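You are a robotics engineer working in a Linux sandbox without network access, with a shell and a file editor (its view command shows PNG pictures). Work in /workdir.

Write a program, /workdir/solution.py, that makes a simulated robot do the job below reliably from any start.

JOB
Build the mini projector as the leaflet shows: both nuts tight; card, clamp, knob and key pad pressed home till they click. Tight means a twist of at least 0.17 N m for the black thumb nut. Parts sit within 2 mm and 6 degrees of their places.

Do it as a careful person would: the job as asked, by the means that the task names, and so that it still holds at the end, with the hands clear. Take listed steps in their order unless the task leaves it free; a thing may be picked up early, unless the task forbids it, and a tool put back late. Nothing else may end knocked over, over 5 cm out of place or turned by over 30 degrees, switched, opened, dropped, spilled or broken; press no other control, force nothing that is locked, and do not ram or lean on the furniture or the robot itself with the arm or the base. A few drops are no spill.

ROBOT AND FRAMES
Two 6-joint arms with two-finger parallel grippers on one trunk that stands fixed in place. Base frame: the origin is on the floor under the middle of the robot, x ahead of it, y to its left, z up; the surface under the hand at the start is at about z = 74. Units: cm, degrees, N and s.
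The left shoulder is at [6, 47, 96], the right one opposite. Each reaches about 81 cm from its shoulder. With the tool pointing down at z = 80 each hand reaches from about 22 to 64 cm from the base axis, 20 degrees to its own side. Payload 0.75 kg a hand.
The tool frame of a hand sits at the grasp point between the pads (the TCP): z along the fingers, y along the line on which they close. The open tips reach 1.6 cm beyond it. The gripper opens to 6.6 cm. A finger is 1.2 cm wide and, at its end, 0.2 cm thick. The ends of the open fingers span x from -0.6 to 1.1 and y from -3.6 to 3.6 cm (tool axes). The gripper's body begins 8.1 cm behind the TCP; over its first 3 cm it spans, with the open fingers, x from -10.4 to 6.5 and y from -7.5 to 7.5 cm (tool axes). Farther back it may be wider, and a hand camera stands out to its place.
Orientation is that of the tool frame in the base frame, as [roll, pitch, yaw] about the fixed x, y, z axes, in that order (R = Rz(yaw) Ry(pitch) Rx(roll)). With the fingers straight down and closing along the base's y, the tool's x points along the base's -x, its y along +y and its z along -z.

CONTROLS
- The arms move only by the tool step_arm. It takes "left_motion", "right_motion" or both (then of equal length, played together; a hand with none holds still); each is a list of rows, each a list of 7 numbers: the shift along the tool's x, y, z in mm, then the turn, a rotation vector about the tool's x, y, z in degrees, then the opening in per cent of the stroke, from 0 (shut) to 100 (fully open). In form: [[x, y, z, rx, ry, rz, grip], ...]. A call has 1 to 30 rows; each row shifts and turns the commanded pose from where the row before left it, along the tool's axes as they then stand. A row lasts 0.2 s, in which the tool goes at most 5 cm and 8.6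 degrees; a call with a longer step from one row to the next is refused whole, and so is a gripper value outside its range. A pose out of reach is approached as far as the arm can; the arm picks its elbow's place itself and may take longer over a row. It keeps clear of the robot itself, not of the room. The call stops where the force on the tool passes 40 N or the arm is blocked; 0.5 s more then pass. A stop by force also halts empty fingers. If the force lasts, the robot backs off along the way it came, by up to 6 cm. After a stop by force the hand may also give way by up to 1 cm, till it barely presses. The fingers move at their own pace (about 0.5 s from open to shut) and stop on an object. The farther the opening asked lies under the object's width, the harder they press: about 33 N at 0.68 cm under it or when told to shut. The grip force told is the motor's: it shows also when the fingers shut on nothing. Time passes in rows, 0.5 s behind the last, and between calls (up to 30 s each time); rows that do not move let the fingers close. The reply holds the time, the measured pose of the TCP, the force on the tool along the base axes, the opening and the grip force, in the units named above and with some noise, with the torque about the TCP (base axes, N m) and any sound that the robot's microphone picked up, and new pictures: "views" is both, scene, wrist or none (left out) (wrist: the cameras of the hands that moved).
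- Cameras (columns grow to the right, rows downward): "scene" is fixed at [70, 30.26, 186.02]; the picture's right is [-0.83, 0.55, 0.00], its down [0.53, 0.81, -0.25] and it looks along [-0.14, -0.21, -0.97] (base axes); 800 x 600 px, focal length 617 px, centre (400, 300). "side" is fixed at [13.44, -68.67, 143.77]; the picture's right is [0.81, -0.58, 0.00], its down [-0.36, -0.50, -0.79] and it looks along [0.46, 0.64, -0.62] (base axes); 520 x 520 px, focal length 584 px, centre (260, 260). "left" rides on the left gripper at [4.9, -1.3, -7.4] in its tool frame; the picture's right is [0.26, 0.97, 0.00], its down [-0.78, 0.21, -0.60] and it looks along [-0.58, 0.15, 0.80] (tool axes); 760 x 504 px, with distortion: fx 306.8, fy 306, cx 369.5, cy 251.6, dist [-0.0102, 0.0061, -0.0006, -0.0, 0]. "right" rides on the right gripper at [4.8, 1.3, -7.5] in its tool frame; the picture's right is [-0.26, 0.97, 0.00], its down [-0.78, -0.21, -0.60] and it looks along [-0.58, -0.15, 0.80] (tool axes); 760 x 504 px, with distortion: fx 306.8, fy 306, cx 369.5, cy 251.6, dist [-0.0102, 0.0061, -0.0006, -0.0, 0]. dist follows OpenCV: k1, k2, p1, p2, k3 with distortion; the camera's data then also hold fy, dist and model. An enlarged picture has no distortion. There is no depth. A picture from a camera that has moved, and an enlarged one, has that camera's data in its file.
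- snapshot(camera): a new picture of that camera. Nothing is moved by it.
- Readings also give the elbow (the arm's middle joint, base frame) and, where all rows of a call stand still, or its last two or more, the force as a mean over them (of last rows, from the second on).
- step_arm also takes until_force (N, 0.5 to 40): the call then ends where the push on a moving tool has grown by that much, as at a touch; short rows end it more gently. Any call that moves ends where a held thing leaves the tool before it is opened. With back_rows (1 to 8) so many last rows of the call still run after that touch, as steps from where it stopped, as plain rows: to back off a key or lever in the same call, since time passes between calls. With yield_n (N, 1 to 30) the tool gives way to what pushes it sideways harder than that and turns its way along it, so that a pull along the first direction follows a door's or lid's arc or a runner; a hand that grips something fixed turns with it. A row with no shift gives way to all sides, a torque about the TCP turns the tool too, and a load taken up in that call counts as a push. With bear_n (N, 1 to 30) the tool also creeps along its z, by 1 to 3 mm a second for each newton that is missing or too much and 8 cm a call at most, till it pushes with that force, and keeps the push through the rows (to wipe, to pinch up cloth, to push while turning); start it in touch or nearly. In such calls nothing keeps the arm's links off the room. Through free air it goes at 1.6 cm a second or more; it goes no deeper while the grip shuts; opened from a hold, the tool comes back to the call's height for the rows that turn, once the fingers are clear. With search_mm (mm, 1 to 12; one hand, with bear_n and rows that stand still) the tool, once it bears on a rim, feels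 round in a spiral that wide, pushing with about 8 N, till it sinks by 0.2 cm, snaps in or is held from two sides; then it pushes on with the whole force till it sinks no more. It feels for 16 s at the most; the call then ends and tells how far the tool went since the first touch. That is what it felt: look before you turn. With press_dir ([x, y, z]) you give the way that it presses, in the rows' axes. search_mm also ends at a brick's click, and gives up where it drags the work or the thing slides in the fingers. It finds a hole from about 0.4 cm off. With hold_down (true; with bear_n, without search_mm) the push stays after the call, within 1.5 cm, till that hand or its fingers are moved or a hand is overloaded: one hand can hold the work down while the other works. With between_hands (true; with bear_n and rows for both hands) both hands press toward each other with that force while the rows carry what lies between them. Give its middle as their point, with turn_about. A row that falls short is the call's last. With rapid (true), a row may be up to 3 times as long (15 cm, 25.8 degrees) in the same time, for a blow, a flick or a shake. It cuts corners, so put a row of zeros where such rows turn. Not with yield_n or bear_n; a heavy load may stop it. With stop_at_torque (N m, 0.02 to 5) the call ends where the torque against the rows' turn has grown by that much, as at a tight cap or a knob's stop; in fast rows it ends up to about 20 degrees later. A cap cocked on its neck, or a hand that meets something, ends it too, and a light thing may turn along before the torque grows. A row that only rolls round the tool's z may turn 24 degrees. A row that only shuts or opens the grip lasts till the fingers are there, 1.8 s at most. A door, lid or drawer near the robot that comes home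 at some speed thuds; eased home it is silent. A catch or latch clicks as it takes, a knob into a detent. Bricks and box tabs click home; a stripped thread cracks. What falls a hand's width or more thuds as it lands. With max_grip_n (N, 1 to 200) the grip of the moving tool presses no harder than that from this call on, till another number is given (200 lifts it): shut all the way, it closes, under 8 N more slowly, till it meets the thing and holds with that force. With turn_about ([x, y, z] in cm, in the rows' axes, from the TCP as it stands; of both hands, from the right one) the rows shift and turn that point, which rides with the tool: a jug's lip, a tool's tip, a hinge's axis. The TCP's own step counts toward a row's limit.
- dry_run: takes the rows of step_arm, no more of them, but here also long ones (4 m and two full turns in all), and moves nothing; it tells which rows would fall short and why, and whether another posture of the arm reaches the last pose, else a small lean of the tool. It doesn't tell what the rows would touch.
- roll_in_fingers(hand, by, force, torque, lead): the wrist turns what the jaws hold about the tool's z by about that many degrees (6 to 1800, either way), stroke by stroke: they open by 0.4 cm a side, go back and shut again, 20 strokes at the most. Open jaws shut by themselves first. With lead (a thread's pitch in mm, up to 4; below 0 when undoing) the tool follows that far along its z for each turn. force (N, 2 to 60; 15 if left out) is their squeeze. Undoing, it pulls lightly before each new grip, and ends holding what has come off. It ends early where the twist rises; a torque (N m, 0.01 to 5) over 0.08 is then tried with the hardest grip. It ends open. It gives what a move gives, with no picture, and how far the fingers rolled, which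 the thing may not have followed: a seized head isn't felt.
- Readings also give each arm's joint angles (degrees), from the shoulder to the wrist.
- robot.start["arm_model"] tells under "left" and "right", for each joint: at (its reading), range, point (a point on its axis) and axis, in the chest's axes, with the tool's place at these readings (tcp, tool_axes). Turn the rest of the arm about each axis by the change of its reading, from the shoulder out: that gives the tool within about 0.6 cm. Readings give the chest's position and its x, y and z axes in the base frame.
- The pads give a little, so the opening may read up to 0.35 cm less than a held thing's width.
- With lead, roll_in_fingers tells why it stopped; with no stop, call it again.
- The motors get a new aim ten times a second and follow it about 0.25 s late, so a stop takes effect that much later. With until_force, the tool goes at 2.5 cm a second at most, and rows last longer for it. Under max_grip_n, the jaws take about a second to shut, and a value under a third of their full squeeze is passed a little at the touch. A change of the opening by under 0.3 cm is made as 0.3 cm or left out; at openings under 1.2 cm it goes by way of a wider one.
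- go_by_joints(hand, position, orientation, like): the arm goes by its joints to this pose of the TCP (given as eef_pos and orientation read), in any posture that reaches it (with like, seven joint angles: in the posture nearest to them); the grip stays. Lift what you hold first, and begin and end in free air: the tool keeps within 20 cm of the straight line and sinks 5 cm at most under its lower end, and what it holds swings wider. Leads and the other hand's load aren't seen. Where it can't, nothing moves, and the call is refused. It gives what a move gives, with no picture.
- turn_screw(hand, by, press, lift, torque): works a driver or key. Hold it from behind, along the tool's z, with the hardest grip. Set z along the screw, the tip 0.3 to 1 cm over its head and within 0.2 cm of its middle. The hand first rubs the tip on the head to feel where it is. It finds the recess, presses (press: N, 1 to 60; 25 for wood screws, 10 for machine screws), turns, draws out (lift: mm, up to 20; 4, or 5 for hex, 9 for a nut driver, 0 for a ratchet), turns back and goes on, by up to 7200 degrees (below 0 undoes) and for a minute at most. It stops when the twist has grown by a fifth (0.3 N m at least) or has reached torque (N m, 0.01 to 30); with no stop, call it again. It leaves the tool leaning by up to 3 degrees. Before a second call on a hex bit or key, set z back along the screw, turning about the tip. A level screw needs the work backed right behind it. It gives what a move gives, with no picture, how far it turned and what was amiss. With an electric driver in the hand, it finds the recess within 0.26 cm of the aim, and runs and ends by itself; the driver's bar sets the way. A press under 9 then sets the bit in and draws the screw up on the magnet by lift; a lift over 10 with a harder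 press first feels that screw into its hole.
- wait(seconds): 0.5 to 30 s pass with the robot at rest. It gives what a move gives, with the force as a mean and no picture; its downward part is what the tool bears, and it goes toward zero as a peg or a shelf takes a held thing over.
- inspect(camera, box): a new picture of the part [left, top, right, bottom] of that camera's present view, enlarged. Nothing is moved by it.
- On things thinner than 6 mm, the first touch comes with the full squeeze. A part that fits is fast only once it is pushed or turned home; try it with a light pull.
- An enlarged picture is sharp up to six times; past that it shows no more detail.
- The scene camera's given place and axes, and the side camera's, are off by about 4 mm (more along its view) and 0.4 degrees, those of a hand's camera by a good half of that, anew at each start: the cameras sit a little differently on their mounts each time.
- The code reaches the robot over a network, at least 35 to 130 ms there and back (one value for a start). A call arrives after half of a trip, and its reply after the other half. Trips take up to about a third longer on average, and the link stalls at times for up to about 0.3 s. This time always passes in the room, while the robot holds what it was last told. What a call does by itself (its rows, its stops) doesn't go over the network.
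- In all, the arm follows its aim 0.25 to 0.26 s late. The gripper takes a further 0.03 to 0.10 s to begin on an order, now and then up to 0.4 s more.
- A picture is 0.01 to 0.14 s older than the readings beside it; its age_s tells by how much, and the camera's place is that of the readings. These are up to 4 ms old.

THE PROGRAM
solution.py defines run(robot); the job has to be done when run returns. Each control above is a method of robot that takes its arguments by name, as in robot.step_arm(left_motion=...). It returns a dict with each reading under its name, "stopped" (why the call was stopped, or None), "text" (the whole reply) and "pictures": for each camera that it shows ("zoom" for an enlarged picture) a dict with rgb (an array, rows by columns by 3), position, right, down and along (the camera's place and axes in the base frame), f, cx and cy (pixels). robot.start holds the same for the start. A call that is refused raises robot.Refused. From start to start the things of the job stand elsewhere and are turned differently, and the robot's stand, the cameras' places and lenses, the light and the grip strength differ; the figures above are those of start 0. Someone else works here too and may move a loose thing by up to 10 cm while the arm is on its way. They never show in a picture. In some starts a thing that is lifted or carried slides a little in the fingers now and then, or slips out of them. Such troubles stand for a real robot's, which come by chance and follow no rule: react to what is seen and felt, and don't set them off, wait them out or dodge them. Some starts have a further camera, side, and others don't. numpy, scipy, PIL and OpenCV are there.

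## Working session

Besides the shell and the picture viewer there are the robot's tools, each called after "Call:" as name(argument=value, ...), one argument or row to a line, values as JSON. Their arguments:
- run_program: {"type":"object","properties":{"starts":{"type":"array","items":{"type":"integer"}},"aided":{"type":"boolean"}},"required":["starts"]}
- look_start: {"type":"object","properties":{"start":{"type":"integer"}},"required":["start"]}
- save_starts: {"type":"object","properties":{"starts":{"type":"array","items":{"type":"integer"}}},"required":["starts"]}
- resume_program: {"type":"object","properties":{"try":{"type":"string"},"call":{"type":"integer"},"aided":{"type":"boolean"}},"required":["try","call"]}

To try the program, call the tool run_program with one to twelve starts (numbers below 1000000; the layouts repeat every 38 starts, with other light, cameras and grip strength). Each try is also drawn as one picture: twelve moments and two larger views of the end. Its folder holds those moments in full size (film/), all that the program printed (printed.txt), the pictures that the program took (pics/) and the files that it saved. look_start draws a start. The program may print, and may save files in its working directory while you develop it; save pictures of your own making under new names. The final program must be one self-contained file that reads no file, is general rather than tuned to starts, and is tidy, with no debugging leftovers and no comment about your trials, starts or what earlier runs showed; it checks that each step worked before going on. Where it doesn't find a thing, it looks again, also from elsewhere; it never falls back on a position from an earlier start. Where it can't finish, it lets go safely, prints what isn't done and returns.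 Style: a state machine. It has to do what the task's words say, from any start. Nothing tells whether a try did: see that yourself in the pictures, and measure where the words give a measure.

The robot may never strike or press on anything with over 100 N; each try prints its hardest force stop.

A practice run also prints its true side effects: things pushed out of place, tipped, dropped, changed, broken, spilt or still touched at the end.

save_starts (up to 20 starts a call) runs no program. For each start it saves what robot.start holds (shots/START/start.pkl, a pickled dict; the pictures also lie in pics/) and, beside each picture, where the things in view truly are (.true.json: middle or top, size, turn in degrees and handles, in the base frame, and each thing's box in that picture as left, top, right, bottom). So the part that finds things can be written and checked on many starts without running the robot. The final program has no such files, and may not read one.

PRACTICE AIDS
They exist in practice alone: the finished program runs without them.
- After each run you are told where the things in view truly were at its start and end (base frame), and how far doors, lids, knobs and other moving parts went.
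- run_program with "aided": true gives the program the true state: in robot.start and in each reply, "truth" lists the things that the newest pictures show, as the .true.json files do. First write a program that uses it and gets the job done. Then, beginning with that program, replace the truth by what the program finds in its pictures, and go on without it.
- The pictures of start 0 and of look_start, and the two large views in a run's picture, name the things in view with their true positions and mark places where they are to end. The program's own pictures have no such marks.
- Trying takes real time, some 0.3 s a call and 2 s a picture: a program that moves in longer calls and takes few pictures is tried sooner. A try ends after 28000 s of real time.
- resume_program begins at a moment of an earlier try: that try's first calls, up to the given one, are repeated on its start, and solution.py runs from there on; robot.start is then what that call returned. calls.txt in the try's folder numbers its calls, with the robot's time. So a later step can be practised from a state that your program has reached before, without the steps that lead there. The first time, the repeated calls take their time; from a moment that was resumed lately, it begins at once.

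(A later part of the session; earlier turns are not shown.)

```bash
cd /workdir; cat src/55_arm.py src/60_sight.py
```

```text
# ---------------------------------------------------------------- arms

class Trouble(Exception):
    """A step did not work out; the state machine looks again and retries."""


def pose_of(reply, hand):
    T = shift(*reply[hand + "_eef_pos"])
    T[:3, :3] = Rotation.from_euler("xyz", reply[hand + "_orientation"], degrees=True).as_matrix()
    return T


def line(A, B, step=2.5):
    """Poses from A (left out) to B, slowing toward the end."""
    distance, angle = gap(A, B)
    count = math.ceil(1.5 * max(distance / step, angle / 6.0, 0.1))
    return [blend(A, B, 1 - (1 - (i + 1) / count) ** 1.5) for i in range(count)]


class Arm:
    """Moves the true tool pose, making up for the joints' offsets, sag and friction."""

    SAG = np.array([0.0, -0.115, -0.12, -0.8, -0.8, 0.0])
    FRICTION = np.array([0.25, 0.68, 0.28, 0.1, 0.18, 0.25])
    STIFFNESS = np.array([2.0, 4.3, 2.1, 0.43, 1.0, 0.3])
    FLEX = spread(0.025, 0.025, 0.1, 0.06)

    def __init__(self, robot, belief, hand):
        self.robot, self.hand = robot, hand
        self.joints = Joints(belief, hand)
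        self.tool = Frame(belief, self.joints, np.eye(4), self.FLEX)
        self.aim, self.grip, self.heard = None, FULL_OPENING, ""
        self.way, self.command, self.error = np.ones(6), np.zeros(6), np.zeros(6)
        self.calibrated = self.parked = False
        self.take(robot.start)
        self.mount = inv(pose_of(robot.start, hand)) @ camera_pose(robot.start["pictures"][hand])
        self.camera = Frame(belief, self.tool, self.mount, spread(0.2, 0.25, 0.15, 0.15))

    @property
    def pose(self):
        return self.tool.pose

    def hand_items(self):
        return [(jaws(round(self.opening, 1)), self.pose), (PALM, self.pose)]

    def link_items(self):
        frames = link_frames(self.hand, self.joints.read)
        return [(UPPER_LINK, frames[1]), (FORE_LINK, frames[2])]

    def take(self, reply):
        self.reply, self.opening = reply, reply[self.hand + "_opening"]
        self.force = np.array(reply.get(self.hand + "_mean force", reply[self.hand + "_contact_force"]))
        self.heard += reply["text"]
        read = inverse(self.hand, pose_of(reply, self.hand))
        told = np.delete(reply[self.hand + "_joint angles"], 2)
        self.follow(read if np.abs(read - told).max() < 3 else told)
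        if reply["stopped"]:
            self.aim = pose_of(reply, self.hand)
        return reply

    def follow(self, read):
        before = self.joints.pose
        self.joints.take(read)
        distance, angle = gap(before, self.joints.pose)
        keep = math.exp(-distance / 25 - angle / 60)
        self.tool.fade(keep, self.FLEX)
        self.tool.local = from_twist(keep * to_twist(self.tool.local))

    def angles(self, pose):
        """The joint readings at which the tool truly has this pose."""
        q = inverse(self.hand, pose @ inv(self.tool.local))
        if np.isnan(q).any():
            raise Trouble("a pose is out of reach")
        return q - self.joints.offsets - Joints.BENDING * gravity_torques(self.hand, q)

    def send(self, aims, **options):
        rows, aim = [], self.aim
        for target in aims:
            distance, angle = gap(aim, target)
            for left in range(math.ceil(max(distance / 4.8, angle / 8.3, 0.5)), 0, -1):
                step = to_twist(inv(aim) @ target) / left
                aim = aim @ from_twist(step)
                rows.append([*step[:3] * 10, *step[3:] / DEG, min(100.0, 100 * self.grip / FULL_OPENING)])
        self.aim = aim
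        for first in range(0, len(rows), 30):
            motion = {self.hand + "_motion": np.array(rows[first:first + 30]).tolist()}
            if self.take(self.robot.step_arm(**motion, **options))["stopped"]:
                raise Trouble("the %s arm stopped: %s" % (self.hand, self.reply["stopped"]))

    def jump(self, pose):
        """Goes by the joints through free air; after it the commanded pose is known."""
        q = self.angles(pose)
        aim = forward(self.hand, q + self.SAG * gravity_torques(self.hand, q))
        angles = Rotation.from_matrix(aim[:3, :3]).as_euler("xyz", degrees=True)
        self.aim = aim
        self.take(self.robot.go_by_joints(hand=self.hand, position=aim[:3, 3].tolist(), orientation=angles.tolist(),
                                          like=np.insert(q, 2, 0).tolist()))

    def glide(self, poses, push=None, learn=0.6):
        """Follows true tool poses. With push (N, base axes) it also leans on what it touches.
        What is left of the way is taken, by the share learn, as a drift of the commanded pose."""
        expected, aims = self.joints.read, []
        for pose in poses:
            q = self.angles(pose)
            moves = ((q - expected) * self.way > 0) | (np.abs(q - expected) > 0.06)
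            self.way = np.where(moves, np.sign(q - expected), self.way)
            expected = np.where(moves, q, expected)
            lean = 0.0
            if push is not None:
                torques = jacobian(self.hand, q)[:3].T @ push / 100
                self.way = np.where(np.abs(torques) > 0.3 * self.STIFFNESS * self.FRICTION, np.sign(torques), self.way)
                lean = torques / self.STIFFNESS
            self.command = q + self.SAG * gravity_torques(self.hand, q) + self.FRICTION * self.way + lean
            aims.append(forward(self.hand, self.command))
        self.parked = False
        self.send(aims)
        self.error = expected - self.joints.read
        if push is None:
            self.drift(learn)

    def drift(self, share):
        self.aim = forward(self.hand, self.command - share * np.clip(self.error, -0.8, 0.8))

    def miss(self, pose, point=(0, 0, TIP)):
        """How far a point that rides on the tool is from where this tool pose would put it."""
        return apply(pose, point) - apply(self.pose, point)

    def move(self, pose, within=0.5, point=(0, 0, TIP), step=2.5):
        """A straight move, corrected until the point is this close to its aim."""
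        self.glide(line(self.pose, pose, step))
        for _ in range(7):
            note("servo", self, self.miss(pose, point), within)
            if np.linalg.norm(self.miss(pose, point) * [1, 1, 0.5]) < within:
                break
            self.glide([pose])
        return float(np.linalg.norm(self.miss(pose, point)))

        self.grip = min(max(opening, 0.0), FULL_OPENING)
        self.send([self.aim] * 3)


# ---------------------------------------------------------------- what is where

ON_TABLE = spread(3.0, 0.02, 0.1, 20)
TUMBLED = spread(3.0, 0.3, 5, 20)
IN_HOLDER = spread(0.05, 0.02, 0.8, 0.8)


def model_error(ray, radius):
    """The covariance that blur and small faults of a model leave in a pose, for a thing of this size at this ray."""
    blur = 0.008 + 0.0006 * np.linalg.norm(ray)
    cov = np.diag(np.square([blur] * 3 + [0.08 * DEG + blur / radius] * 3))
    cov[:3, :3] += np.outer(ray, ray) * (blur / radius) ** 2
    cov[3:, 3:] += (np.eye(3) - np.outer(unit(ray), unit(ray))) * (1.5 * blur / radius) ** 2
    return cov


class Thing(Frame):
    def __init__(self, belief, name):
        super().__init__(belief, None, np.eye(4), np.zeros((6, 6)))
        self.name, self.kind, self.shape = name, KINDS[name], KINDS[name].shape
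        self.known = self.seated = False

    @property
    def centre(self):
        return apply(self.pose, self.shape.centre)


class World:
    """The things on the table, and the looks that find them and keep the arms' calibration."""

    def __init__(self, robot):
        self.robot, self.belief = robot, Belief()
        self.arms = {hand: Arm(robot, self.belief, hand) for hand in HANDS}
        self.cameras = {hand: arm.camera for hand, arm in self.arms.items()}
        self.cameras["scene"] = Frame(self.belief, None, camera_pose(robot.start["pictures"]["scene"]), spread(0.4, 0.8, 0.4, 0.4))
        self.things = [Thing(self.belief, name) for name in list(KINDS) + list(PAIRS)]
        self.table, self.reserved = np.zeros((0, 2), np.float32), []

    def named(self, name):
        return next(thing for thing in self.things if thing.name == name)

    def missing(self):
        return [thing for thing in self.things if not thing.known]

    def riders(self, frame):
        return [thing for thing in self.things if thing.known and thing.rides_on(frame)]

    def forget(self, thing):
        for lost in [thing] + self.riders(thing):
            lost.known = False

    def obstacles(self, *without):
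        left_out = [thing for frame in without for thing in [frame] + self.riders(frame)]
        return [(PLATFORM, np.eye(4))] + [(t.shape, t.pose) for t in self.things if t.known and t not in left_out]

    def occluders(self, view, *without):
        items = self.obstacles(*without)
        for arm in self.arms.values():
            items += arm.hand_items() + ([] if arm.camera is view.camera else arm.link_items())
        return items

    def room(self, points, *without):
        """How far places on the table (... x 2) are from every thing and from the table's edge."""
        points = np.concatenate([points, np.zeros(points.shape[:-1] + (1,))], -1)
        sides = ConvexHull(self.table).equations
        room = -(points[..., :2] @ sides[:, :2].T + sides[:, 2]).max(-1) - 1
        for shape, pose in self.obstacles(*without) + self.reserved:
            points[..., 2] = apply(pose, shape.centre)[2]
            outside = np.abs(apply(inv(pose), points) - shape.centre) - (shape.high - shape.centre)
            room = np.minimum(room, np.linalg.norm(np.maximum(outside, 0), axis=-1))
        return room

    def view(self, eye, centre=None, radius=0.0):
        """A new picture from a camera, enlarged round a place if one is given."""
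        picture, camera = self.robot.start["pictures"][eye], self.cameras[eye]
        size = np.array(picture["rgb"].shape[1::-1])
        low, span = np.zeros(2), size
        if centre is not None:
            whole = View(picture, camera)
            span = size * np.clip(2 * max(radius, 5.6) * whole.scale_at(centre) / size[1], 1 / 6, 1)
            low = np.clip(whole.project(centre) - span / 2, 0, size - span)
        corners = [int(round(v)) for v in (*low, *(low + span))]
        return View(self.robot.inspect(camera=eye, box=corners)["pictures"]["zoom"], camera)

    # -- measuring known things

    def lever(self, camera, frame, shape):
        """How the error terms move a shape, about its centre, as the camera sees it."""
        return adjoint(shift(*-apply(frame.pose, shape.centre))) @ (frame.sway() - camera.sway())

    def doubt(self, camera, frame, shape):
        H = self.lever(camera, frame, shape)
        return H @ self.belief.cov @ H.T

    def absorb(self, camera, frame, shape, found):
        """Feeds what a fit adds to its prior into the filter. A thing that has clearly moved is loosened first."""
        posterior = np.linalg.inv(found.cov)
        noise = np.linalg.inv(posterior - 0.999 * np.linalg.inv(found.prior))
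        seen = offset(shape, frame.pose, found.start) + noise @ posterior @ offset(shape, found.start, found.pose)
        noise = noise + model_error(apply(frame.pose, shape.centre) - camera.pose[:3, 3], shape.radius)
        if isinstance(frame, Thing) and seen @ np.linalg.solve(self.doubt(camera, frame, shape) + noise, seen) > 30:
            frame.loosen(spread(0.5, 0.5, 5, 5) if frame.parent else spread(0.5, 0.01, 0.05, 5))
        self.belief.update(self.lever(camera, frame, shape), seen, noise)

    def measure(self, view, thing, slacks=((0.1, 1),), least=0.27):
        """Fits a known thing in a view, allowing in turn for each slack (cm, degrees). True if it was seen."""
        others = self.occluders(view, thing)
        riders = [(t.shape, inv(thing.pose) @ t.pose) for t in self.riders(thing)]
        tried = []
        for move, spin in slacks:
            free = spread(move, move, spin, spin) if thing.parent else spread(move, 0.05, 0.3, spin)
            prior = 1.5 * self.doubt(view.camera, thing, thing.shape) + free
            tried.append(fit(view, thing.shape, thing.pose, prior, others, riders))
            if tried[-1].merit > least + 0.15:
                break
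        found = max(tried, key=lambda f: f.merit)
        note("measure", thing, view, found)
        if found.merit > least:
            self.absorb(view.camera, thing, thing.shape, found)
        return found.merit > least

    def turned_round(self, view, thing):
        """Whether a lopsided thing on the table fits the view better the other way round."""
        others, prior = self.occluders(view, thing), spread(0.25, 0.05, 0.5, 3)
        flipped = shift(*thing.centre) @ turn(2, 180) @ shift(*-thing.centre) @ thing.pose
        as_is, other = (fit(view, thing.shape, pose, prior, others) for pose in (thing.pose, flipped))
        if other.merit > as_is.merit + 0.03:
            self.enter(thing, view.camera, other, [])
        return other.merit > as_is.merit + 0.03

    def measure_fingers(self, view, arm):
        """The fingers in the hand's own picture show how its camera is mounted."""
        shape = jaws(round(arm.opening, 2))
        prior = 1.5 * self.doubt(view.camera, arm.tool, shape) + spread(0.02, 0.02, 0.1, 0.1)
        found = fit(view, shape, arm.pose, prior)
        note("fingers", arm, view, found)
        if found.merit > 0.4:
            self.absorb(view.camera, arm.tool, shape, found)

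    # -- finding missing things

    def free_pixels(self, view):
        """Where the view shows the table with nothing known before it."""
        slab = Shape([Solid([(x, y, z) for x, y in self.table for z in (TABLE, TABLE + 0.1)], CLOTH, True)], 20)
        grid = pixel_grid((0, 0), view.size // 4 + 1) * 4
        places = view.on_plane(grid.reshape(-1, 2), TABLE)
        sides = slab.planes[np.abs(slab.planes[:, 2]) < 0.5]
        on_table = ((places @ sides[:, :3].T + sides[:, 3]).max(1) < -1).reshape(grid.shape[:2])
        on_table = np.kron(on_table, np.ones((4, 4), bool))[:view.size[1], :view.size[0]]
        margin = int(0.35 * view.scale_at(view.on_plane(view.size / 2, TABLE)) + 0.5)
        return on_table & ~silhouette(view, self.occluders(view), margin)

    def blobs(self, view, least):
        """Unexplained patches of at least this area (square cm), as (pixel, radius in cm)."""
        marked = (np.linalg.norm(view.departure[..., 1:], axis=2) > 0.19) & self.free_pixels(view)
        marked = cv2.morphologyEx(marked.astype(np.uint8), cv2.MORPH_OPEN, np.ones((3, 3), np.uint8))
        _, _, stats, middles = cv2.connectedComponentsWithStats(marked)
        found = []
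        for (_, _, width, height, area), uv in zip(stats[1:], middles[1:]):
            scale = view.scale_at(view.on_plane(uv, TABLE))
            if area > least * scale ** 2:
                found.append((uv, math.hypot(width, height) / 2 / scale))
        return found

    def guesses(self, view, direction, radius, names, tumbled):
        """What the blob in this direction may be, as (merit, name, fit, contents)."""
        def ground(z):
            return view.on_plane(view.project(direction), z)

        large = KINDS[names[0]].large
        small = view.shrunk(min(1.0, (2.0 if large else 5.5) / view.scale_at(ground(TABLE))))
        matcher, drawn = Matcher(small, self.free_pixels(small)), []
        reach = int((0.4 * radius + 0.7) * small.scale_at(ground(TABLE)))
        lacking = [thing.name for thing in self.missing()]
        for name in names:
            kind = KINDS[name]
            contents = [(KINDS[n].shape, T) for n, T in kind.sites if n in lacking]
            for rest, load in itertools.product(kind.rests if tumbled else kind.rests[:kind.usual],
                                                [contents, []] if name == "cradle" and contents else [contents]):
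                span = 360 // sum(np.allclose((rest @ twin)[2, :3], rest[2, :3]) for twin in kind.twins)
                for yaw in range(-20, 21, 5) if name == "leaflet" else range(0, span, 15):
                    pose = turn(2, yaw) @ rest
                    centre = apply(pose, kind.shape.centre)
                    pose = shift(*ground(centre[2]) - centre) @ pose
                    drawn.append((*matcher.slide([(kind.shape, np.eye(4))] + load, pose, reach), name, load))
        drawn.sort(key=lambda entry: -entry[0])
        chosen, others = [], self.occluders(view)
        for gain, pose, name, load in drawn:
            alike = [T for _, T, n, _ in chosen if n == name]
            fresh = all(gap(T, pose @ twin)[1] > 35 for T in alike for twin in KINDS[name].twins)
            if gain > 0.6 * drawn[0][0] > 0 and len(chosen) < 6 and len(alike) < 3 and fresh:
                chosen.append((gain / drawn[0][0], pose, name, load))
        results = []
        for share, pose, name, load in chosen:
            shape = KINDS[name].shape
            pose = matcher.slide([(shape, np.eye(4))] + load, pose, reach // 2)[1]
            centre = apply(pose, shape.centre)
            H = adjoint(shift(*-centre)) @ view.camera.sway()
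            errors, ray = np.sqrt(np.diag(H @ self.belief.cov @ H.T)), np.r_[centre - view.pose[:3, 3], 0, 0, 0]
            prior = spread(*[0.5 if large else 0.2] * 2, (4 if tumbled else 0.5) + errors[3:5].max() / DEG, 6)
            found = fit(view, shape, pose, prior + np.outer(ray, ray) * (errors[2] / ray[2]) ** 2, others, load, 2)
            colours = likeness(view, shape, found.pose, others + [(s, found.pose @ T) for s, T in load])
            note("guess", name, view, found, share, colours)
            results.append((found.merit * (0.5 + 0.5 * share) * (0.6 + 0.4 * colours), name, found, load))
        return results

    def lay(self, thing, pose):
        """Notes that a thing lies on the table, in the rest nearest to this pose."""
        twin, k = min(itertools.product(thing.kind.twins, range(len(thing.kind.rests))),
                      key=lambda pair: np.linalg.norm(thing.kind.rests[pair[1]][2, :3] - (pose @ pair[0])[2, :3]))
        level = turn(2, heading(pose @ twin @ inv(thing.kind.rests[k]))) @ thing.kind.rests[k] @ inv(twin)
        level = shift(*(apply(pose, thing.shape.centre) - apply(level, thing.shape.centre))[:2]) @ level
        thing.attach(None, level, ON_TABLE if k < thing.kind.usual and thing.name != "leaflet" else TUMBLED)
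        thing.known = True

    def enter(self, thing, camera, found, contents):
        """Notes a newly found thing, and what it holds."""
        self.lay(thing, found.pose)
        self.absorb(camera, thing, thing.shape, found)
        for shape, site in contents:
            held = next((t for t in self.missing() if t.shape is shape), None)
            if held:
                held.attach(thing, thing.pose @ site, IN_HOLDER)
                held.known = True

    def discover(self, eye, tumbled=False):
        """Looks for the missing things among what a camera shows on the table."""
        view = self.view(eye)
        if eye == "scene" and not len(self.table):
            self.table = cv2.convexHull(table_outline(view).astype(np.float32))[:, 0]
        for least, wanted in ((150, lambda t: t.name == "leaflet"), (40, lambda t: t.kind.large),
                              (1.2, lambda t: not t.kind.large), (1.2, lambda t: not t.kind.large)):
            names = list(dict.fromkeys(t.name for t in self.missing() if wanted(t)))
            guesses = []
            for uv, radius in self.blobs(view, least) if names else []:
                place = view.on_plane(uv, TABLE + 1.5)
                if least > 100:
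                    guesses += self.guesses(view, place, radius, names, False)
                elif radius < 9 or least > 10:
                    guesses += self.guesses(self.view(eye, place, radius + 4), place, radius, names, tumbled)
            for merit, name, found, contents in sorted(guesses, key=lambda guess: -guess[0]):
                thing = next((t for t in self.missing() if t.name == name), None)
                if thing and merit > 0.2 and found.pose[0, 3] > 17 and clearance(thing.shape, found.pose, self.obstacles()[1:]) > -0.3:
                    note("enter", name, view, found, merit)
                    self.enter(thing, view.camera, found, contents)
```

```bash
cd /workdir; cat src/70_plan.py dev/notes.py build.sh dev/dbg.py
```

```text
# ---------------------------------------------------------------- choosing grips, hands and places

TRAVEL_HEIGHT = TABLE + 9.0
LEANS = (0, 12, 25, 37, 45, 52, 65, 78)
PINCH = np.array([TIP_MIDDLE, 0.0, TIP - 0.15])
HAND_CORNERS = np.array([(x, s * y, z) for s in (1, -1) for x, y, z in (
    (-0.143, 0, TIP), (0.855, 0, TIP), (-2.8, 3.3, -5), (2.9, 3.3, -4.6), (-2.2, 7.6, -7.6), (3, 7.6, -7.6), (7, 3.5, -6.6), (-10.4, 4, -8.1))])
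GRIP = np.dtype([("pose", float, (4, 4)), ("axis", float, 3), ("width", float), ("span", float), ("cost", float)])
REGRASP = 2.0

Leg = collections.namedtuple("Leg", "hand grip spare goal final")


@functools.lru_cache(maxsize=None)
def grips_of(name, askew=False):
    """Tool poses in a kind's own frame. Askew grips meet its faces at an angle and only serve to fetch it."""
    kind, grips = KINDS[name], []
    closing, half = (turn(2, 90), np.eye(4), turn(0, 90)), (kind.shape.high - kind.shape.low) / 2
    point = PINCH * (0, 1, 1) if name == "nut" else PINCH
    spins = ROUND[:6] if kind.twins is ROUND else kind.twins[:2] if name == "lens" else [np.eye(4)]
    slants = list(itertools.product((0, 2), (-45, -30, -15, 15, 30, 45))) if askew else [(0, 0)]
    for (axis, middle, width, cost), spin, (about, slant) in itertools.product(kind.pinches, spins, slants):
        face = np.abs(closing[axis][:3, 2 - about]) @ half
        span = width / math.cos(slant * DEG) + 1.2 * abs(math.tan(slant * DEG))
        if span < FULL_OPENING - 0.6 and width / 2 * abs(math.tan(slant * DEG)) < face:
            base = spin @ shift(*middle) @ closing[axis]
            grips += [(base @ turn(about, slant) @ turn(1, quarter + lean) @ flip @ shift(*-point), base[:3, 1], width, span,
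                       cost + abs(slant) / 15) for quarter, lean, flip in itertools.product(range(0, 360, 90), LEANS, HALF_TURN)]
    return np.array(grips, GRIP).view(np.recarray)


def lift_for(shape, poses):
    """How far a thing has to be lifted to pass over all others."""
    return np.maximum(5.0, TRAVEL_HEIGHT - (poses[..., 2, :3] @ shape.vertices.T).min(-1) - poses[..., 2, 3])


def grip_costs(shape, poses, grips):
    """What it costs each hand to hold a thing at these poses with each grip, and to lift it from there."""
    upward = np.einsum("nk,gkj->ngj", poses[:, 2, :3], grips.pose[:, :3, 1:3])
    n, g = np.nonzero((np.abs(upward[..., 0]) < 0.55) & (upward[..., 1] < -0.55))
    low = poses[n] @ grips.pose[g]
    x, z = (low[:, k, :3] @ HAND_CORNERS.T + low[:, k, 3:] for k in (0, 2))
    floor = np.where(x < PLATFORM.high[0] + 0.4, PLATFORM.high[2] + 0.4, TABLE + np.where(HAND_CORNERS[:, 1] == 0, 0.1, 0.6))
    clear = (z - (HAND_CORNERS[:, 1] == 0) * np.abs(low[:, 2, 1:2]) * (grips.span[g, None] / 2 + 0.6) > floor).all(1)
    n, g, low = n[clear], g[clear], low[clear]
    high = low.copy()
    high[:, 2, 3] += lift_for(shape, poses)[n]
    costs = np.full((2, len(poses), len(grips)), np.inf, np.float32)
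    for h, hand in enumerate(HANDS):
        costs[h, n, g] = np.maximum(strain(hand, low), strain(hand, high)) + grips.cost[g] + 3 * np.abs(low[:, 2, 1])
    return costs


def seat_costs(step, poses, grips):
    """Grip costs at a seat: a nut is held straight, and what is pressed home nearly so."""
    upright = -poses[:, 2, :3] @ grips.pose[:, :3, 2].T
    penalty = {"screw": np.where(upright > 0.995, 0, np.inf), "click": 6 * (1 - upright)}.get(step.finish, 2 * (1 - upright))
    return grip_costs(KINDS[step.name].shape, poses, grips) + penalty.astype(np.float32)


def squared(local, grip, share=1.0):
    """A thing's pose in the tool frame once the fingers have centred it and turned it by this share toward their faces."""
    middle, axis = apply(local @ grip.pose, PINCH), local[:3, :3] @ grip.axis
    swing = np.cross(axis, (0, np.sign(axis[1]), 0))
    swing = unit(swing) * math.asin(min(1.0, np.linalg.norm(swing))) * share
    return shift(*middle * (1, 0, 1)) @ from_twist(np.r_[0, 0, 0, swing]) @ shift(*-middle) @ local


class Planner:
    """Finds how to bring a thing to its goal, setting it down to take it anew where one grip will not do."""

    def __init__(self, world):
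        self.world, self.shunned = world, []

    def stations(self, thing, rests, without=(), pitch=4.0, yaws=12):
        """Free poses on the table, and the room round each."""
        spots = np.array([shift(x, y) for x in np.arange(24, 60, pitch) for y in np.arange(-36, 46, pitch)])
        spots = spots[self.world.room(spots[:, :2, 3], thing, *without) > (6 if thing.kind.large else 3)]
        turns = np.array([turn(2, 360 * k / yaws) @ rest for rest in rests for k in range(yaws)])
        poses = (spots[:, None] @ turns).reshape(-1, 4, 4)
        counts = (9, 6, 1) if thing.kind.large else (2, 2, 2)
        grid = np.array(list(itertools.product(*map(np.linspace, thing.shape.low, thing.shape.high, counts))))
        room = self.world.room(np.einsum("nij,kj->nki", poses[:, :2, :3], grid) + poses[:, None, :2, 3], thing, *without).min(1)
        return poses[room > 1.3], room[room > 1.3]

    def tightness(self, thing, pose, grip, spare):
        """The least gap between the hand and anything else on its way straight down to this grip."""
        shape, tool = jaws(round(grip.span + 0.1, 2), spare), pose @ grip.pose
        near = [(s, T) for s, T in self.world.obstacles(thing) if np.linalg.norm(apply(T, s.centre) - tool[:3, 3]) < s.radius + 22]
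        least = 0.6
        if grip.span > grip.width and thing.kind.large:
            least = clearance(thing.shape, raised(tool @ squared(inv(grip.pose), grip), 0.5), near, least)
        for height in (0, 0.8, 1.6, 3, 5, 8):
            if least < 0 or clearance(shape, raised(tool, height), [(thing.shape, pose)], 0.1) < -0.02:
                return -1.0
            least = min(clearance(shape, raised(tool, height), near, least), clearance(PALM, raised(tool, height), near, least + 0.4) - 0.4)
        return least

    def check(self, thing, pose, grip, taking):
        """The cost of the tight room for a grip at a pose, and how much wider than the thing the fingers may open."""
        options = []
        for spare, cost in ((min(1.6, FULL_OPENING - grip.span), 0), (0.7, 0.5)) if taking else ((0.4, 0),):
            least = self.tightness(thing, pose, grip, round(spare, 1))
            options.append((np.inf if least < 0.02 else cost + 2 * max(0, 1 - least / (0.5 if taking else 0.25)), spare))
            if options[-1][0] < 0.5:
                break
        return min(options)

    def search(self, thing, grips, goals, goal_costs, stations=np.zeros((0, 4, 4)), tolls=()):
        """The cheapest chain of at most three carries; grips are tested for room only once they are chosen."""
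        nodes, ends, checked = np.concatenate([thing.pose[None], goals, stations]), 1 + len(goals), {}
        costs = np.concatenate([grip_costs(thing.shape, nodes[:1], grips), goal_costs, grip_costs(thing.shape, stations, grips)], 1)
        for shunned, hand, pose in self.shunned:
            costs[HANDS.index(hand)] += (shunned is thing) * (np.abs(grips.pose - pose)[:, :3, :3].max((1, 2)) < 0.25)
        usable = np.isfinite(costs).any((0, 1))
        costs, grips, tolls = costs[..., usable], grips[usable], np.r_[np.full(ends, np.inf), tolls].astype(np.float32)
        centres, roles = nodes[:, :3, :3] @ thing.shape.centre + nodes[:, :3, 3], np.digitize(np.arange(len(nodes)), (1, ends))

        def test(n, g):
            result = self.check(thing, nodes[n], grips[g], not 0 < n < ends)
            twins = np.flatnonzero((np.abs(centres - centres[n]).max(1) < 0.01) & (roles == roles[n]))
            apart = np.abs(nodes[twins, None] @ grips.pose - nodes[n] @ grips.pose[g]).max((2, 3))
            for k, j in zip(*np.nonzero((apart < 0.01) & (grips.span == grips.span[g]))):
                if (twins[k], j) not in checked:
                    checked[twins[k], j] = result
                    costs[:, twins[k], j] += result[0]

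        for _ in range(120 if len(grips) else 0):
            value = np.r_[np.inf, np.zeros(len(goals)), np.full(len(stations), np.inf)].astype(np.float32)
            onward, route, node = [costs + value[:, None]], [], 0
            for _ in range(2 if len(stations) else 0):
                value = np.minimum(value, (costs + onward[-1].min(1)[:, None]).min((0, 2)) + tolls)
                onward.append(costs + value[:, None])
            while onward and not 0 < node < ends:
                table = onward.pop()
                rest = table.min(1)
                while True:
                    totals = costs[:, node] + rest
                    h, g = np.unravel_index(totals.argmin(), totals.shape)
                    if node or (0, g) in checked or np.isinf(totals[h, g]):
                        break
                    test(0, g)
                route.append((h, g, node, table[h, :, g].argmin(), totals[h, g]))
                node = route[-1][3]
            if np.isinf(route[0][4]):
                break
            fresh = {(n, g) for _, g, a, b, _ in route for n in (a, b)} - set(checked)
            if not fresh:
                return route[0][4], [Leg(HANDS[h], grips[g], checked[a, g][1], nodes[b], b < ends) for h, g, a, b, _ in route]
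            for n, g in fresh:
                test(n, g)
        return np.inf, []

    def fetch(self, thing, goals, worth, final):
        """One carry with an askew grip to the best of these poses on the table."""
        grips = grips_of(thing.name, True)
        start = grip_costs(thing.shape, thing.pose[None], grips).min((0, 1))
        grips = grips[np.argsort(start)[:min(150, np.isfinite(start).sum())]]
        cost, legs = self.search(thing, grips, goals, grip_costs(thing.shape, goals, grips) + worth[:, None].astype(np.float32))
        return cost + REGRASP, [leg._replace(final=final) for leg in legs]

    def set_down(self, thing, rests, pitch):
        stations, room = self.stations(thing, rests, pitch=pitch)
        wobbly = np.where(stations[:, 2, 2] > 0.9, 0.5 * (thing.shape.high[:2].min() < 0.7), 0.2)
        return stations, REGRASP + wobbly + np.maximum(0, 1 - room / 4)

    def lying(self, thing):
        """The rest in which a thing lies now."""
        return min(thing.kind.rests, key=lambda rest: min(np.linalg.norm(rest[2, :3] - (thing.pose @ T)[2, :3]) for T in thing.kind.twins))

    def to_seat(self, thing, step, host):
        """The cost and legs of a plan for a step, trying the more roundabout ways only if need be."""
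        grips, rests, lying = grips_of(thing.name), thing.kind.rests, self.lying(thing)
        goals = host.pose @ step.seat @ np.array(thing.kind.twins)
        goal_costs = seat_costs(step, goals, grips)
        plans = [self.search(thing, grips, goals, goal_costs)]
        if plans[0][0] > 1.5 * REGRASP:
            plans.append(self.search(thing, grips, goals, goal_costs, *self.set_down(thing, rests[:1] + [lying] * (lying is not rests[0]), 4.0)))
        if min(cost for cost, _ in plans) > 5 * REGRASP:
            stations, tolls = self.set_down(thing, [lying], 4.0)
            costs = grip_costs(thing.shape, stations, grips)
            onward = np.minimum((costs + goal_costs.min(1)[:, None]).min((0, 2)), costs.min((0, 2)) + 3 * REGRASP)
            plans.append(self.fetch(thing, stations, tolls + onward, False))
        if min(cost for cost, _ in plans) > 1e3:
            plans.append(self.search(thing, grips, goals, goal_costs, *self.set_down(thing, rests, 6.0)))
        return min(plans, key=lambda plan: plan[0])

    def to_table(self, thing, goals, worth):
        """A plan that ends at the best of these poses on the table."""
        grips = grips_of(thing.name)
        plan = self.search(thing, grips, goals, grip_costs(thing.shape, goals, grips) + worth[:, None].astype(np.float32))
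        if plan[0] > worth.min(initial=0) + 3 * REGRASP:
            plan = min(plan, self.fetch(thing, goals, worth, True), key=lambda plan: plan[0])
        return plan

    def aside(self, thing):
        """A plan that takes a part off the place kept for the chassis, to where it is easily taken again."""
        stations, tolls = self.set_down(thing, [self.lying(thing)], 4.0)
        costs = grip_costs(thing.shape, stations, grips_of(thing.name))
        return self.to_table(thing, stations, tolls + costs.min((0, 2)) + np.linalg.norm(stations[:, :2, 3] - thing.centre[:2], axis=1) / 50)

    def bench_costs(self, poses):
        """How awkward the leaflet's steps would be with the chassis at each of these poses."""
        seats, total = {"chassis": np.eye(4)}, np.maximum(0, 34 - poses[:, 0, 3]) / 6
        for step in LEAFLET_STEPS:
            seats[step.name] = seats[step.host] @ step.seat
            thing, grips = self.world.named(step.name), grips_of(step.name)
            fetch = np.array([np.linalg.norm(thing.centre[:2] - SHOULDER[hand][:2]) for hand in HANDS]) * thing.known
            fetch = (np.maximum(fetch - 55, 0) / 8) ** 2
            grips = grips[(grips.cost < 0.2) & (grips.pose[:, 2, 2] < -0.7)][:28]
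            at_seat = seat_costs(step, poses @ seats[step.name], grips).min(2)
            total = total + np.minimum((at_seat + np.minimum(fetch - fetch.min(), REGRASP * (4 if thing.kind.large else 1))[:, None]).min(0), 30)
        return total

    def in_the_way(self, poses):
        """The loose small parts, and for each chassis pose whether they lie on its place."""
        loose = [t for t in self.world.things if t.known and t.kind.pinches and not t.kind.large and not t.parent]
        hits = np.zeros((len(loose), len(poses)), bool)
        for k, thing in enumerate(loose):
            points = apply(thing.pose, thing.shape.vertices)
            points = points[ConvexHull(points[:, :2]).vertices]
            local = np.einsum("nki,nij->nkj", points - poses[:, None, :3, 3], poses[:, :3, :2])
            hits[k] = (np.abs(local) < KINDS["chassis"].shape.high[:2] + 1.3).all(2).any(1)
        return loose, hits

    def shut_in(self, thing, bench):
        """Whether a loose part could hardly be taken with the finished projector standing at the bench."""
        grips = grips_of(thing.name)
        costs = grip_costs(thing.shape, thing.pose[None], grips).min((0, 1))
        easy = [g for g in np.argsort(costs)[:12] if costs[g] < costs.min() + 1.5]
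        projector = [(KINDS["cover"].shape, bench @ shift(z=1.2))]
        return bool(easy) and all(min(clearance(shape, thing.pose @ grips.pose[g], projector) for shape in (
            PALM, jaws(round(grips.span[g] + 0.1, 2), 0.7))) < 0.6 for g in easy)

    def bench(self, chassis):
        """Where the empty chassis should stand for the hands to reach all its seats."""
        poses, room = self.stations(chassis, chassis.kind.rests, self.in_the_way(chassis.pose[None])[0], 2.0, 24)
        grips = grips_of("chassis")
        grips = grips[grips.pose[:, 2, 2] < -0.7]
        start = np.minimum(grip_costs(chassis.shape, chassis.pose[None], grips), 9)
        worth = REGRASP * self.in_the_way(poses)[1].sum(0) + 2 * np.maximum(0, 1 - room / 3)
        worth += (grip_costs(chassis.shape, poses, grips) + start).min((0, 2))
        rough = worth + np.linalg.norm(poses[:, :2, 3] - (36, 6), axis=1) / 2
        best = np.argsort(rough)[:600]
        worth = worth[best] + self.bench_costs(poses[best])
        now = self.bench_costs(chassis.pose[None])[0]
        note("bench", now, worth.min(initial=np.inf))
        return poses[best[worth.argmin()]] if worth.min(initial=np.inf) + REGRASP < now else chassis.pose


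import pickle, time as _t
_N = [0]; _J = [None]; _SERVO = []; _T0 = _t.process_time()
def _f(v, n=2): return '[' + ' '.join('%.*f' % (n, x) for x in np.ravel(v)) + ']'
def _shot(tag, view, shape, pose):
    _N[0] += 1
    im = (255 * (view.rgb / 255.) ** 0.7).astype(np.uint8); w = _J[0].world
    others = [(s, T) for s, T in w.occluders(view) if s is not shape or gap(T, pose)[0] > 1.5]
    for u in Outline(view, shape, pose, others, 900).uv: cv2.circle(im, (int(round(u[0])), int(round(u[1]))), 1, (255, 0, 0), -1)
    cv2.putText(im, '%d %s' % (_N[0], tag), (5, 22), 0, 0.8, (255, 255, 0), 2)
    cv2.imwrite('o%03d.jpg' % _N[0], im[..., ::-1]); return _N[0]
def note(kind, *a):
    if kind != 'servo' and _SERVO: print('   servo', ' '.join(_SERVO)); _SERVO.clear()
    if kind == 'state':
        _J[0] = a[0]; print('%s t=%.0f cpu=%.0f' % (a[1].upper(), max(x.reply['clock'] for x in a[0].arms.values()), _t.process_time() - _T0), flush=True)
        if a[0].troubles > globals().get('DEV_TROUBLES', 99): raise SystemExit
    elif kind == 'measure':
        t, v, F = a; d = offset(t.shape, t.pose, F.pose)
        print('   see #%d %s %.2f d=%s %s' % (_shot('%s %.2f' % (t.name, F.merit), v, t.shape, F.pose), t.name, F.merit, _f(d[:3]), _f(d[3:] / DEG, 1)))
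    elif kind == 'fingers': print('   fingers %.2f' % a[2].merit, _f(to_twist(inv(a[0].pose) @ a[2].pose)[:3]))
    elif kind == 'enter': print('   enter %s %.2f' % (a[0], a[3]), _f(a[2].pose[:2, 3], 1), round(heading(a[2].pose)))
    elif kind == 'bench': print('   bench %.1f -> %.1f' % a)
    elif kind == 'servo': _SERVO.append(_f(a[1] * 10, 1))
    elif kind == 'plan':
        print('   plan', a[0].thing.name, ' + '.join('%s w%.1f%s lean%.0f->(%.0f,%.0f)%.0f' % (l.hand, l.grip.width, '~' if l.grip.span > l.grip.width else '', math.acos(min(1, -(a[0].thing.pose @ l.grip.pose)[2, 2])) / DEG, *l.goal[:2, 3], math.acos(min(1, -(l.goal @ l.grip.pose)[2, 2])) / DEG) for l in a[1]), 'offs', _f(a[0].arms[a[1][0].hand].joints.offsets, 1))
    elif kind == 'grip': print('   grip %.2f of %.2f f=%s' % (a[0].arm.opening, a[0].leg.grip.width, a[0].arm.reply[a[0].arm.hand + '_gripper_force']))
    elif kind == 'descend': print('   down aim %.2f h %.2f xy%s F%s calm %.1f' % (a[1], a[2], _f(a[3][:2] * 10, 1), _f(a[0].arm.force, 0), a[4]))
    elif kind == 'press': print('   press %d miss%s F%s %s' % (a[1], _f(a[2] * 10, 1), _f(a[0].arm.force, 0), 'CLICK' if 'click' in a[0].arm.heard else ''))
    elif kind == 'roll': print('   roll', a[1]['text'][:600].replace('\n', ' | '), a[1]['stopped'])
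    elif kind == 'verify': print('   VERIFY %s %s %s' % (a[0].thing.name, _f(a[1][:3] * 10, 1), _f(a[1][3:] / DEG, 1)))
_run = run
def run(robot):
    try: _run(robot)
    except SystemExit: print('dev stop')
#!/bin/bash
# build.sh            -> final solution (note(...) lines stripped)
# build.sh dev [code] -> with dev notes (and an extra line of code)
cd /workdir
if [ "$1" = dev ]; then cat src/[1-9]*.py dev/notes.py > solution.py; echo "$2" >> solution.py
else cat src/[1-9]*.py | grep -v '^\s*note(' > solution.py; fi
python -c "import ast;ast.parse(open('solution.py').read())" && wc -l solution.py
from lib import *
from ds import *
import pickle,time
np.set_printoptions(precision=3,suppress=True,linewidth=200)
def gam(im,g=0.65): return (255*(im/255.)**g).astype(np.uint8)
def ortho(v,T,xr,yr,z,res=0.015,grid=1.0):
    xs=np.arange(xr[0],xr[1],res); ys=np.arange(yr[1],yr[0],-res)
    G=np.stack(list(np.meshgrid(xs,ys))+[np.full((len(ys),len(xs)),z)],-1)
    im=gam(cv2.remap(v.rgb,v.project(apply(T,G)).astype(np.float32),None,cv2.INTER_CUBIC))
    for x in np.arange(np.ceil(xr[0]),xr[1],grid):
        for y in np.arange(np.ceil(yr[0]),yr[1],grid):
            cv2.circle(im,(int(round((x-xr[0])/res)),int(round((yr[1]-y)/res))),1,(255,0,0) if x and y else (255,255,0),-1)
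        cv2.putText(im,'%g'%x,(int((x-xr[0])/res)-6,12),0,0.4,(255,255,0))
    for y in np.arange(np.ceil(yr[0]),yr[1],grid): cv2.putText(im,'%g'%y,(2,int((yr[1]-y)/res)+4),0,0.4,(255,255,0))
    return im
def render(v,items,step=2):
    uv=np.stack(np.meshgrid(np.arange(0,v.size[0],step),np.arange(0,v.size[1],step)),-1).astype(float)
    return cast(v,items,uv.reshape(-1,2))[3].reshape(uv.shape[:2]+(3,)).clip(0,255).astype(np.uint8)
def overlay(v,shape,pose,others=(),im=None,col=(255,0,0),limit=3000):
    im=gam(v.rgb) if im is None else im
    o=Outline(v,shape,pose,list(others),limit)
    for u in o.uv: cv2.circle(im,(int(round(u[0])),int(round(u[1]))),0,col,-1) if limit>1000 else cv2.circle(im,(int(round(u[0])),int(round(u[1]))),1,col,-1)
    return im
def cropv(im,v,P,r,n=330):
    u,w=v.project(P); s=v.f*r/np.linalg.norm(P-v.pose[:3,3])
    return cv2.warpAffine(im,np.array([[2*s/n,0,u-s],[0,2*s/n,w-s]]),(n,n),flags=cv2.WARP_INVERSE_MAP|cv2.INTER_LINEAR)
def tpose(t): return shift(t['centre'][0],t['centre'][1],t['foot_top_z'][0] if 'foot_top_z' in t else 74)@turn(2,t['yaw'])
import types
def V(p,pose=None): return View(p,types.SimpleNamespace(pose=camera_pose(p) if pose is None else pose))
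```

```bash
cd /workdir; ls runs/015_start3 | head -80; cat runs/015_start3/printed.txt | cut -c1-220
```

```text
calls.txt
film
film.png
o001.jpg
o002.jpg
o003.jpg
o004.jpg
o005.jpg
o006.jpg
o007.jpg
o008.jpg
o009.jpg
o010.jpg
o011.jpg
o012.jpg
o013.jpg
o014.jpg
o015.jpg
o016.jpg
o017.jpg
o018.jpg
o019.jpg
o020.jpg
o021.jpg
o022.jpg
o023.jpg
o024.jpg
o025.jpg
o026.jpg
o027.jpg
o028.jpg
o029.jpg
o030.jpg
o031.jpg
o032.jpg
o033.jpg
o034.jpg
o035.jpg
o036.jpg
o037.jpg
o038.jpg
o039.jpg
o040.jpg
pics
printed.txt
solution.py
SURVEY t=0 cpu=0
   enter leaflet 0.63 [64.5 8.6] 8
   enter cover 0.73 [47.3 -21.2] 151
   enter rack 0.61 [47.3 40.2] -90
   enter chassis 0.53 [40.1 13.1] -90
   enter stand 0.72 [25.0 30.8] 70
   enter funnel 0.70 [52.2 22.8] -88
   enter cradle 0.70 [36.3 -6.0] 90
   enter fan 0.66 [56.4 45.2] 91
   enter board 0.66 [31.7 30.7] 98
   enter clamp 0.56 [27.7 9.9] -76
   enter keypad 0.55 [44.9 -4.1] 46
   enter speaker 0.45 [28.7 18.3] 171
   enter nut 0.42 [51.4 -2.0] 0
   enter lens 0.39 [53.4 12.2] -76
   enter knob 0.37 [23.7 -11.3] 2
   enter lamp 0.35 [30.6 39.2] 110
   enter nut 0.34 [32.7 -32.9] 0
CHOOSE t=6 cpu=12
   bench 7.4 -> 5.0
   plan clamp left w4.8 lean25->(28,22)25 offs [0.0 0.0 0.0 0.0 0.0 0.0]
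CALIBRATE t=6 cpu=13
   fingers 0.70 [-0.02 0.07 0.33]
   see #1 chassis 0.55 d=[0.47 -0.72 0.16] [0.6 -2.4 1.5]
   fingers 0.71 [-0.00 0.00 -0.00]
   see #2 chassis 0.51 d=[-0.09 -0.04 0.01] [0.1 0.1 -0.2]
   fingers 0.62 [-0.01 0.00 0.01]
   see #3 chassis 0.52 d=[-0.13 -0.02 0.03] [-0.1 -0.3 0.0]
   see #4 rack 0.59 d=[-0.20 0.20 -0.16] [-0.2 -0.3 -0.4]
CHOOSE t=35 cpu=14
   plan clamp left w4.8 lean25->(29,26)25 offs [-0.9 0.1 0.3 1.6 1.2 -2.3]
APPROACH t=35 cpu=14
   see #5 clamp 0.46 d=[0.11 0.26 -0.27] [0.2 -1.2 -0.0]
GRASP t=38 cpu=14
   servo [1.4 -0.3 -0.1] [-0.2 0.4 -0.2]
   grip 4.71 of 4.80 f=27.2
LIFT t=43 cpu=14
CARRY t=46 cpu=14
   see #6 clamp 0.53 d=[0.02 0.04 -0.24] [-1.2 0.0 0.3]
SET_DOWN t=48 cpu=14
   servo [1.1 -1.6 1.5]
   down aim 0.15 h 0.01 xy[0.7 -0.3] F[-1 0 0] calm 1.8
   down aim -0.00 h -0.03 xy[0.4 -0.1] F[-0 1 0] calm 1.8
   down aim -0.15 h -0.12 xy[-0.2 0.5] F[-2 1 4] calm 1.8
   down aim -0.30 h -0.11 xy[-0.8 0.7] F[-3 2 8] calm 1.8
RELEASE t=54 cpu=14
CHOOSE t=57 cpu=14
   plan chassis left w0.8 lean0->(34,6)0 offs [-1.1 0.2 0.1 1.7 1.6 -2.6]
APPROACH t=57 cpu=14
   see #7 chassis 0.50 d=[-0.00 -0.02 0.05] [0.1 0.1 -0.2]
GRASP t=64 cpu=15
   servo [0.8 -1.0 1.4] [-0.6 0.9 -0.6]
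   grip 0.78 of 0.81 f=33.0
LIFT t=70 cpu=15
   see #8 chassis 0.54 d=[0.01 0.05 0.06] [-0.4 0.1 -0.1]
CARRY t=73 cpu=15
   see #9 chassis 0.58 d=[0.01 -0.00 0.01] [0.1 0.1 0.0]
SET_DOWN t=77 cpu=15
   servo [-1.2 1.6 -2.6]
   down aim 0.56 h 0.72 xy[-0.3 1.6] F[0 0 -4] calm -4.1
   down aim 0.26 h 0.34 xy[-0.7 -0.3] F[-0 -1 -4] calm -4.1
   down aim -0.04 h 0.05 xy[-0.1 -1.3] F[-1 3 -3] calm -4.1
   down aim -0.19 h 0.04 xy[-0.2 -1.2] F[-4 6 3] calm -4.1
RELEASE t=83 cpu=15
CHOOSE t=86 cpu=15
   plan board left w2.0 lean0->(36,10)0 offs [-1.1 0.3 -0.1 1.8 1.6 -2.7]
APPROACH t=86 cpu=15
   see #10 board 0.55 d=[-0.22 0.10 -0.20] [-0.1 0.1 -0.1]
GRASP t=89 cpu=15
   servo [0.5 1.0 -0.7] [0.9 -0.0 0.8]
   grip 1.89 of 2.00 f=26.8
LIFT t=94 cpu=15
CARRY t=97 cpu=15
   see #11 board 0.54 d=[0.02 -0.08 -0.27] [-0.4 -0.9 0.4]
   see #12 chassis 0.55 d=[-0.07 -0.12 0.04] [-0.1 -0.0 0.2]
INSERT t=101 cpu=16
   servo [-0.3 1.7 -2.1] [0.3 0.4 0.6]
   see #13 board 0.47 d=[0.01 -0.02 -0.04] [-0.1 0.1 0.1]
   see #14 chassis 0.49 d=[-0.02 0.04 0.00] [0.0 0.1 -0.1]
   servo [0.0 -0.4 0.2]
   down aim 0.83 h 0.86 xy[-0.9 0.6] F[0 -0 0] calm -0.3
   down aim 0.58 h 0.70 xy[-0.5 -0.1] F[-1 1 0] calm -0.3
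   down aim 0.33 h 0.26 xy[0.2 0.3] F[-2 1 0] calm -0.3
   down aim 0.08 h 0.11 xy[-0.4 0.2] F[-1 1 -0] calm -0.3
   down aim -0.07 h -0.02 xy[-0.3 0.3] F[-2 3 2] calm -0.3
   down aim -0.22 h -0.05 xy[-0.5 0.5] F[-2 1 9] calm -0.3
RELEASE t=110 cpu=16
VERIFY t=114 cpu=16
   see #15 chassis 0.57 d=[0.02 -0.03 0.00] [0.2 0.1 -0.1]
   see #16 board 0.48 d=[-0.01 0.03 0.02] [-0.1 -0.1 -0.0]
   VERIFY board [0.4 -0.2 -0.4] [0.0 -0.5 -0.1]
CHOOSE t=114 cpu=16
   plan speaker left w2.2 lean0->(32,9)0 offs [-1.0 0.5 -0.4 1.8 1.8 -2.5]
APPROACH t=114 cpu=16
   see #17 speaker 0.56 d=[-0.02 0.06 -0.22] [0.4 -0.0 -0.0]
GRASP t=116 cpu=16
   servo [0.2 -1.0 0.4]
   grip 2.08 of 2.20 f=26.6
LIFT t=120 cpu=16
CARRY t=123 cpu=16
   see #18 speaker 0.49 d=[0.05 -0.08 -0.31] [-0.4 -0.9 0.0]
   see #19 chassis 0.51 d=[-0.00 -0.01 0.06] [0.1 0.0 0.0]
INSERT t=125 cpu=17
   servo [-2.0 2.4 -1.2] [1.3 -1.3 0.7] [0.0 -0.3 0.0]
   see #20 speaker 0.38 d=[0.02 -0.03 -0.04] [-0.7 0.2 -0.5]
   see #21 chassis 0.52 d=[-0.02 -0.02 -0.00] [0.2 0.0 -0.0]
   servo [-0.3 -1.7 -0.2] [-0.4 -0.3 0.1]
   down aim 0.72 h 0.88 xy[-0.9 1.7] F[-0 2 0] calm 0.9
   down aim 0.47 h 0.64 xy[-1.1 1.9] F[-0 0 4] calm 0.9
   down aim 0.22 h 0.63 xy[-1.1 1.9] F[-1 2 6] calm 0.9
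   servo [0.9 -0.3 1.3]
   see #22 speaker 0.43 d=[-0.02 0.01 0.02] [-0.1 1.0 -0.3]
   see #23 chassis 0.53 d=[0.02 0.01 -0.04] [0.1 0.0 0.1]
   servo [-1.0 2.1 -1.2] [-0.2 0.3 -1.1] [0.6 -0.3 0.2] [0.8 -0.6 1.5] [0.6 0.2 1.2] [1.1 -1.0 -0.4] [-0.3 0.3 -0.9]
   down aim 0.79 h 0.79 xy[-1.3 1.6] F[-1 0 1] calm 0.3
   down aim 0.54 h 0.53 xy[0.8 -0.2] F[-2 -0 1] calm 0.3
   down aim 0.29 h 0.26 xy[-0.3 0.1] F[-0 -1 1] calm 0.3
   down aim 0.04 h 0.06 xy[-0.0 -0.2] F[-0 -1 2] calm 0.3
   down aim -0.11 h 0.05 xy[-0.1 -0.1] F[-1 1 6] calm 0.3
RELEASE t=144 cpu=17
VERIFY t=148 cpu=17
   see #24 chassis 0.53 d=[-0.01 -0.01 0.03] [0.1 0.1 -0.0]
   see #25 speaker 0.53 d=[-0.11 0.05 0.18] [0.8 4.8 -0.1]
   VERIFY speaker [-0.7 0.3 1.0] [0.7 3.7 -0.1]
CHOOSE t=148 cpu=17
   plan card left w2.2 lean12->(37,9)12 offs [-1.0 0.5 -0.4 1.8 1.8 -2.4]
APPROACH t=148 cpu=17
   see #26 stand 0.74 d=[-0.10 -0.01 -0.14] [-0.1 0.2 -0.0]
   see #27 card 0.59 d=[-0.00 -0.06 0.16] [-0.4 -0.1 0.4]
GRASP t=151 cpu=18
   servo [0.2 -0.4 0.2]
   grip 2.08 of 2.20 f=32.2
LIFT t=156 cpu=18
CARRY t=159 cpu=18
   see #28 card 0.44 d=[0.00 0.02 -0.27] [-1.7 -1.2 -0.3]
   see #29 chassis 0.42 d=[-0.02 0.07 0.00] [-0.1 -0.0 0.1]
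   see #30 board 0.45 d=[0.03 -0.02 0.02] [-0.3 -0.3 -0.2]
INSERT t=162 cpu=18
   servo [-0.9 3.7 -3.4] [1.3 -1.1 0.9] [0.5 1.1 0.4]
   see #31 card 0.39 d=[0.09 -0.04 -0.16] [-0.4 -0.3 -0.1]
   see #32 chassis 0.46 d=[-0.01 0.00 -0.00] [0.0 0.1 -0.0]
   see #33 board 0.44 d=[0.03 -0.02 -0.04] [-0.5 -0.5 0.0]
   servo [-1.0 1.4 -0.3] [0.7 -0.5 1.3] [1.1 -1.0 1.0] [-1.7 2.2 -1.1] [-0.2 0.5 -2.2] [1.1 -1.3 1.2] [1.6 -1.6 -0.3]
   down aim 0.78 h 0.66 xy[0.3 0.5] F[0 -1 1] calm 1.3
   down aim 0.53 h 0.59 xy[0.4 0.3] F[-1 2 1] calm 1.3
   down aim 0.28 h 0.43 xy[0.0 0.9] F[0 -1 6] calm 1.3
   down aim 0.03 h 0.34 xy[-0.1 1.0] F[-1 1 7] calm 1.3
PRESS t=175 cpu=18
   press 8 miss[0.1 -0.8 1.0] F[1 -1 12] 
   press 14 miss[0.1 -0.7 1.1] F[3 -3 19] 
   press 20 miss[0.1 -0.6 1.2] F[4 -3 26] 
   press 26 miss[0.3 -1.1 2.9] F[6 -5 32] 
RELEASE t=181 cpu=18
VERIFY t=184 cpu=18
   see #34 board 0.38 d=[-0.04 -0.05 -0.10] [-0.6 -0.4 0.1]
   see #35 card 0.29 d=[-0.14 0.16 0.18] [-1.0 -1.9 -0.3]
   VERIFY card [-1.6 1.7 -2.1] [-1.7 -1.7 -0.0]
verify: the card does not sit right
RECOVER t=184 cpu=19
CHOOSE t=186 cpu=19
   plan card left w2.2 lean2->(36,9)0 offs [-0.9 0.5 -0.4 1.7 1.8 -2.2]
APPROACH t=186 cpu=19
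   see #36 board 0.45 d=[-0.04 0.03 -0.02] [0.6 -0.2 0.2]
   see #37 card 0.30 d=[0.34 -0.22 0.36] [-1.1 -8.2 -2.1]
GRASP t=194 cpu=19
   servo [0.5 -0.5 0.8]
   grip 2.14 of 2.20 f=28.2
LIFT t=199 cpu=19
CARRY t=201 cpu=19
   see #38 card 0.41 d=[-0.00 0.03 0.17] [-7.1 -6.3 0.2]
   see #39 chassis 0.39 d=[0.04 0.03 0.02] [0.2 0.1 -0.1]
   see #40 board 0.01 d=[0.03 -0.06 0.02] [-0.0 -0.1 -0.1]
carry: the board is not where it was
RECOVER t=209 cpu=20
dev stop
```

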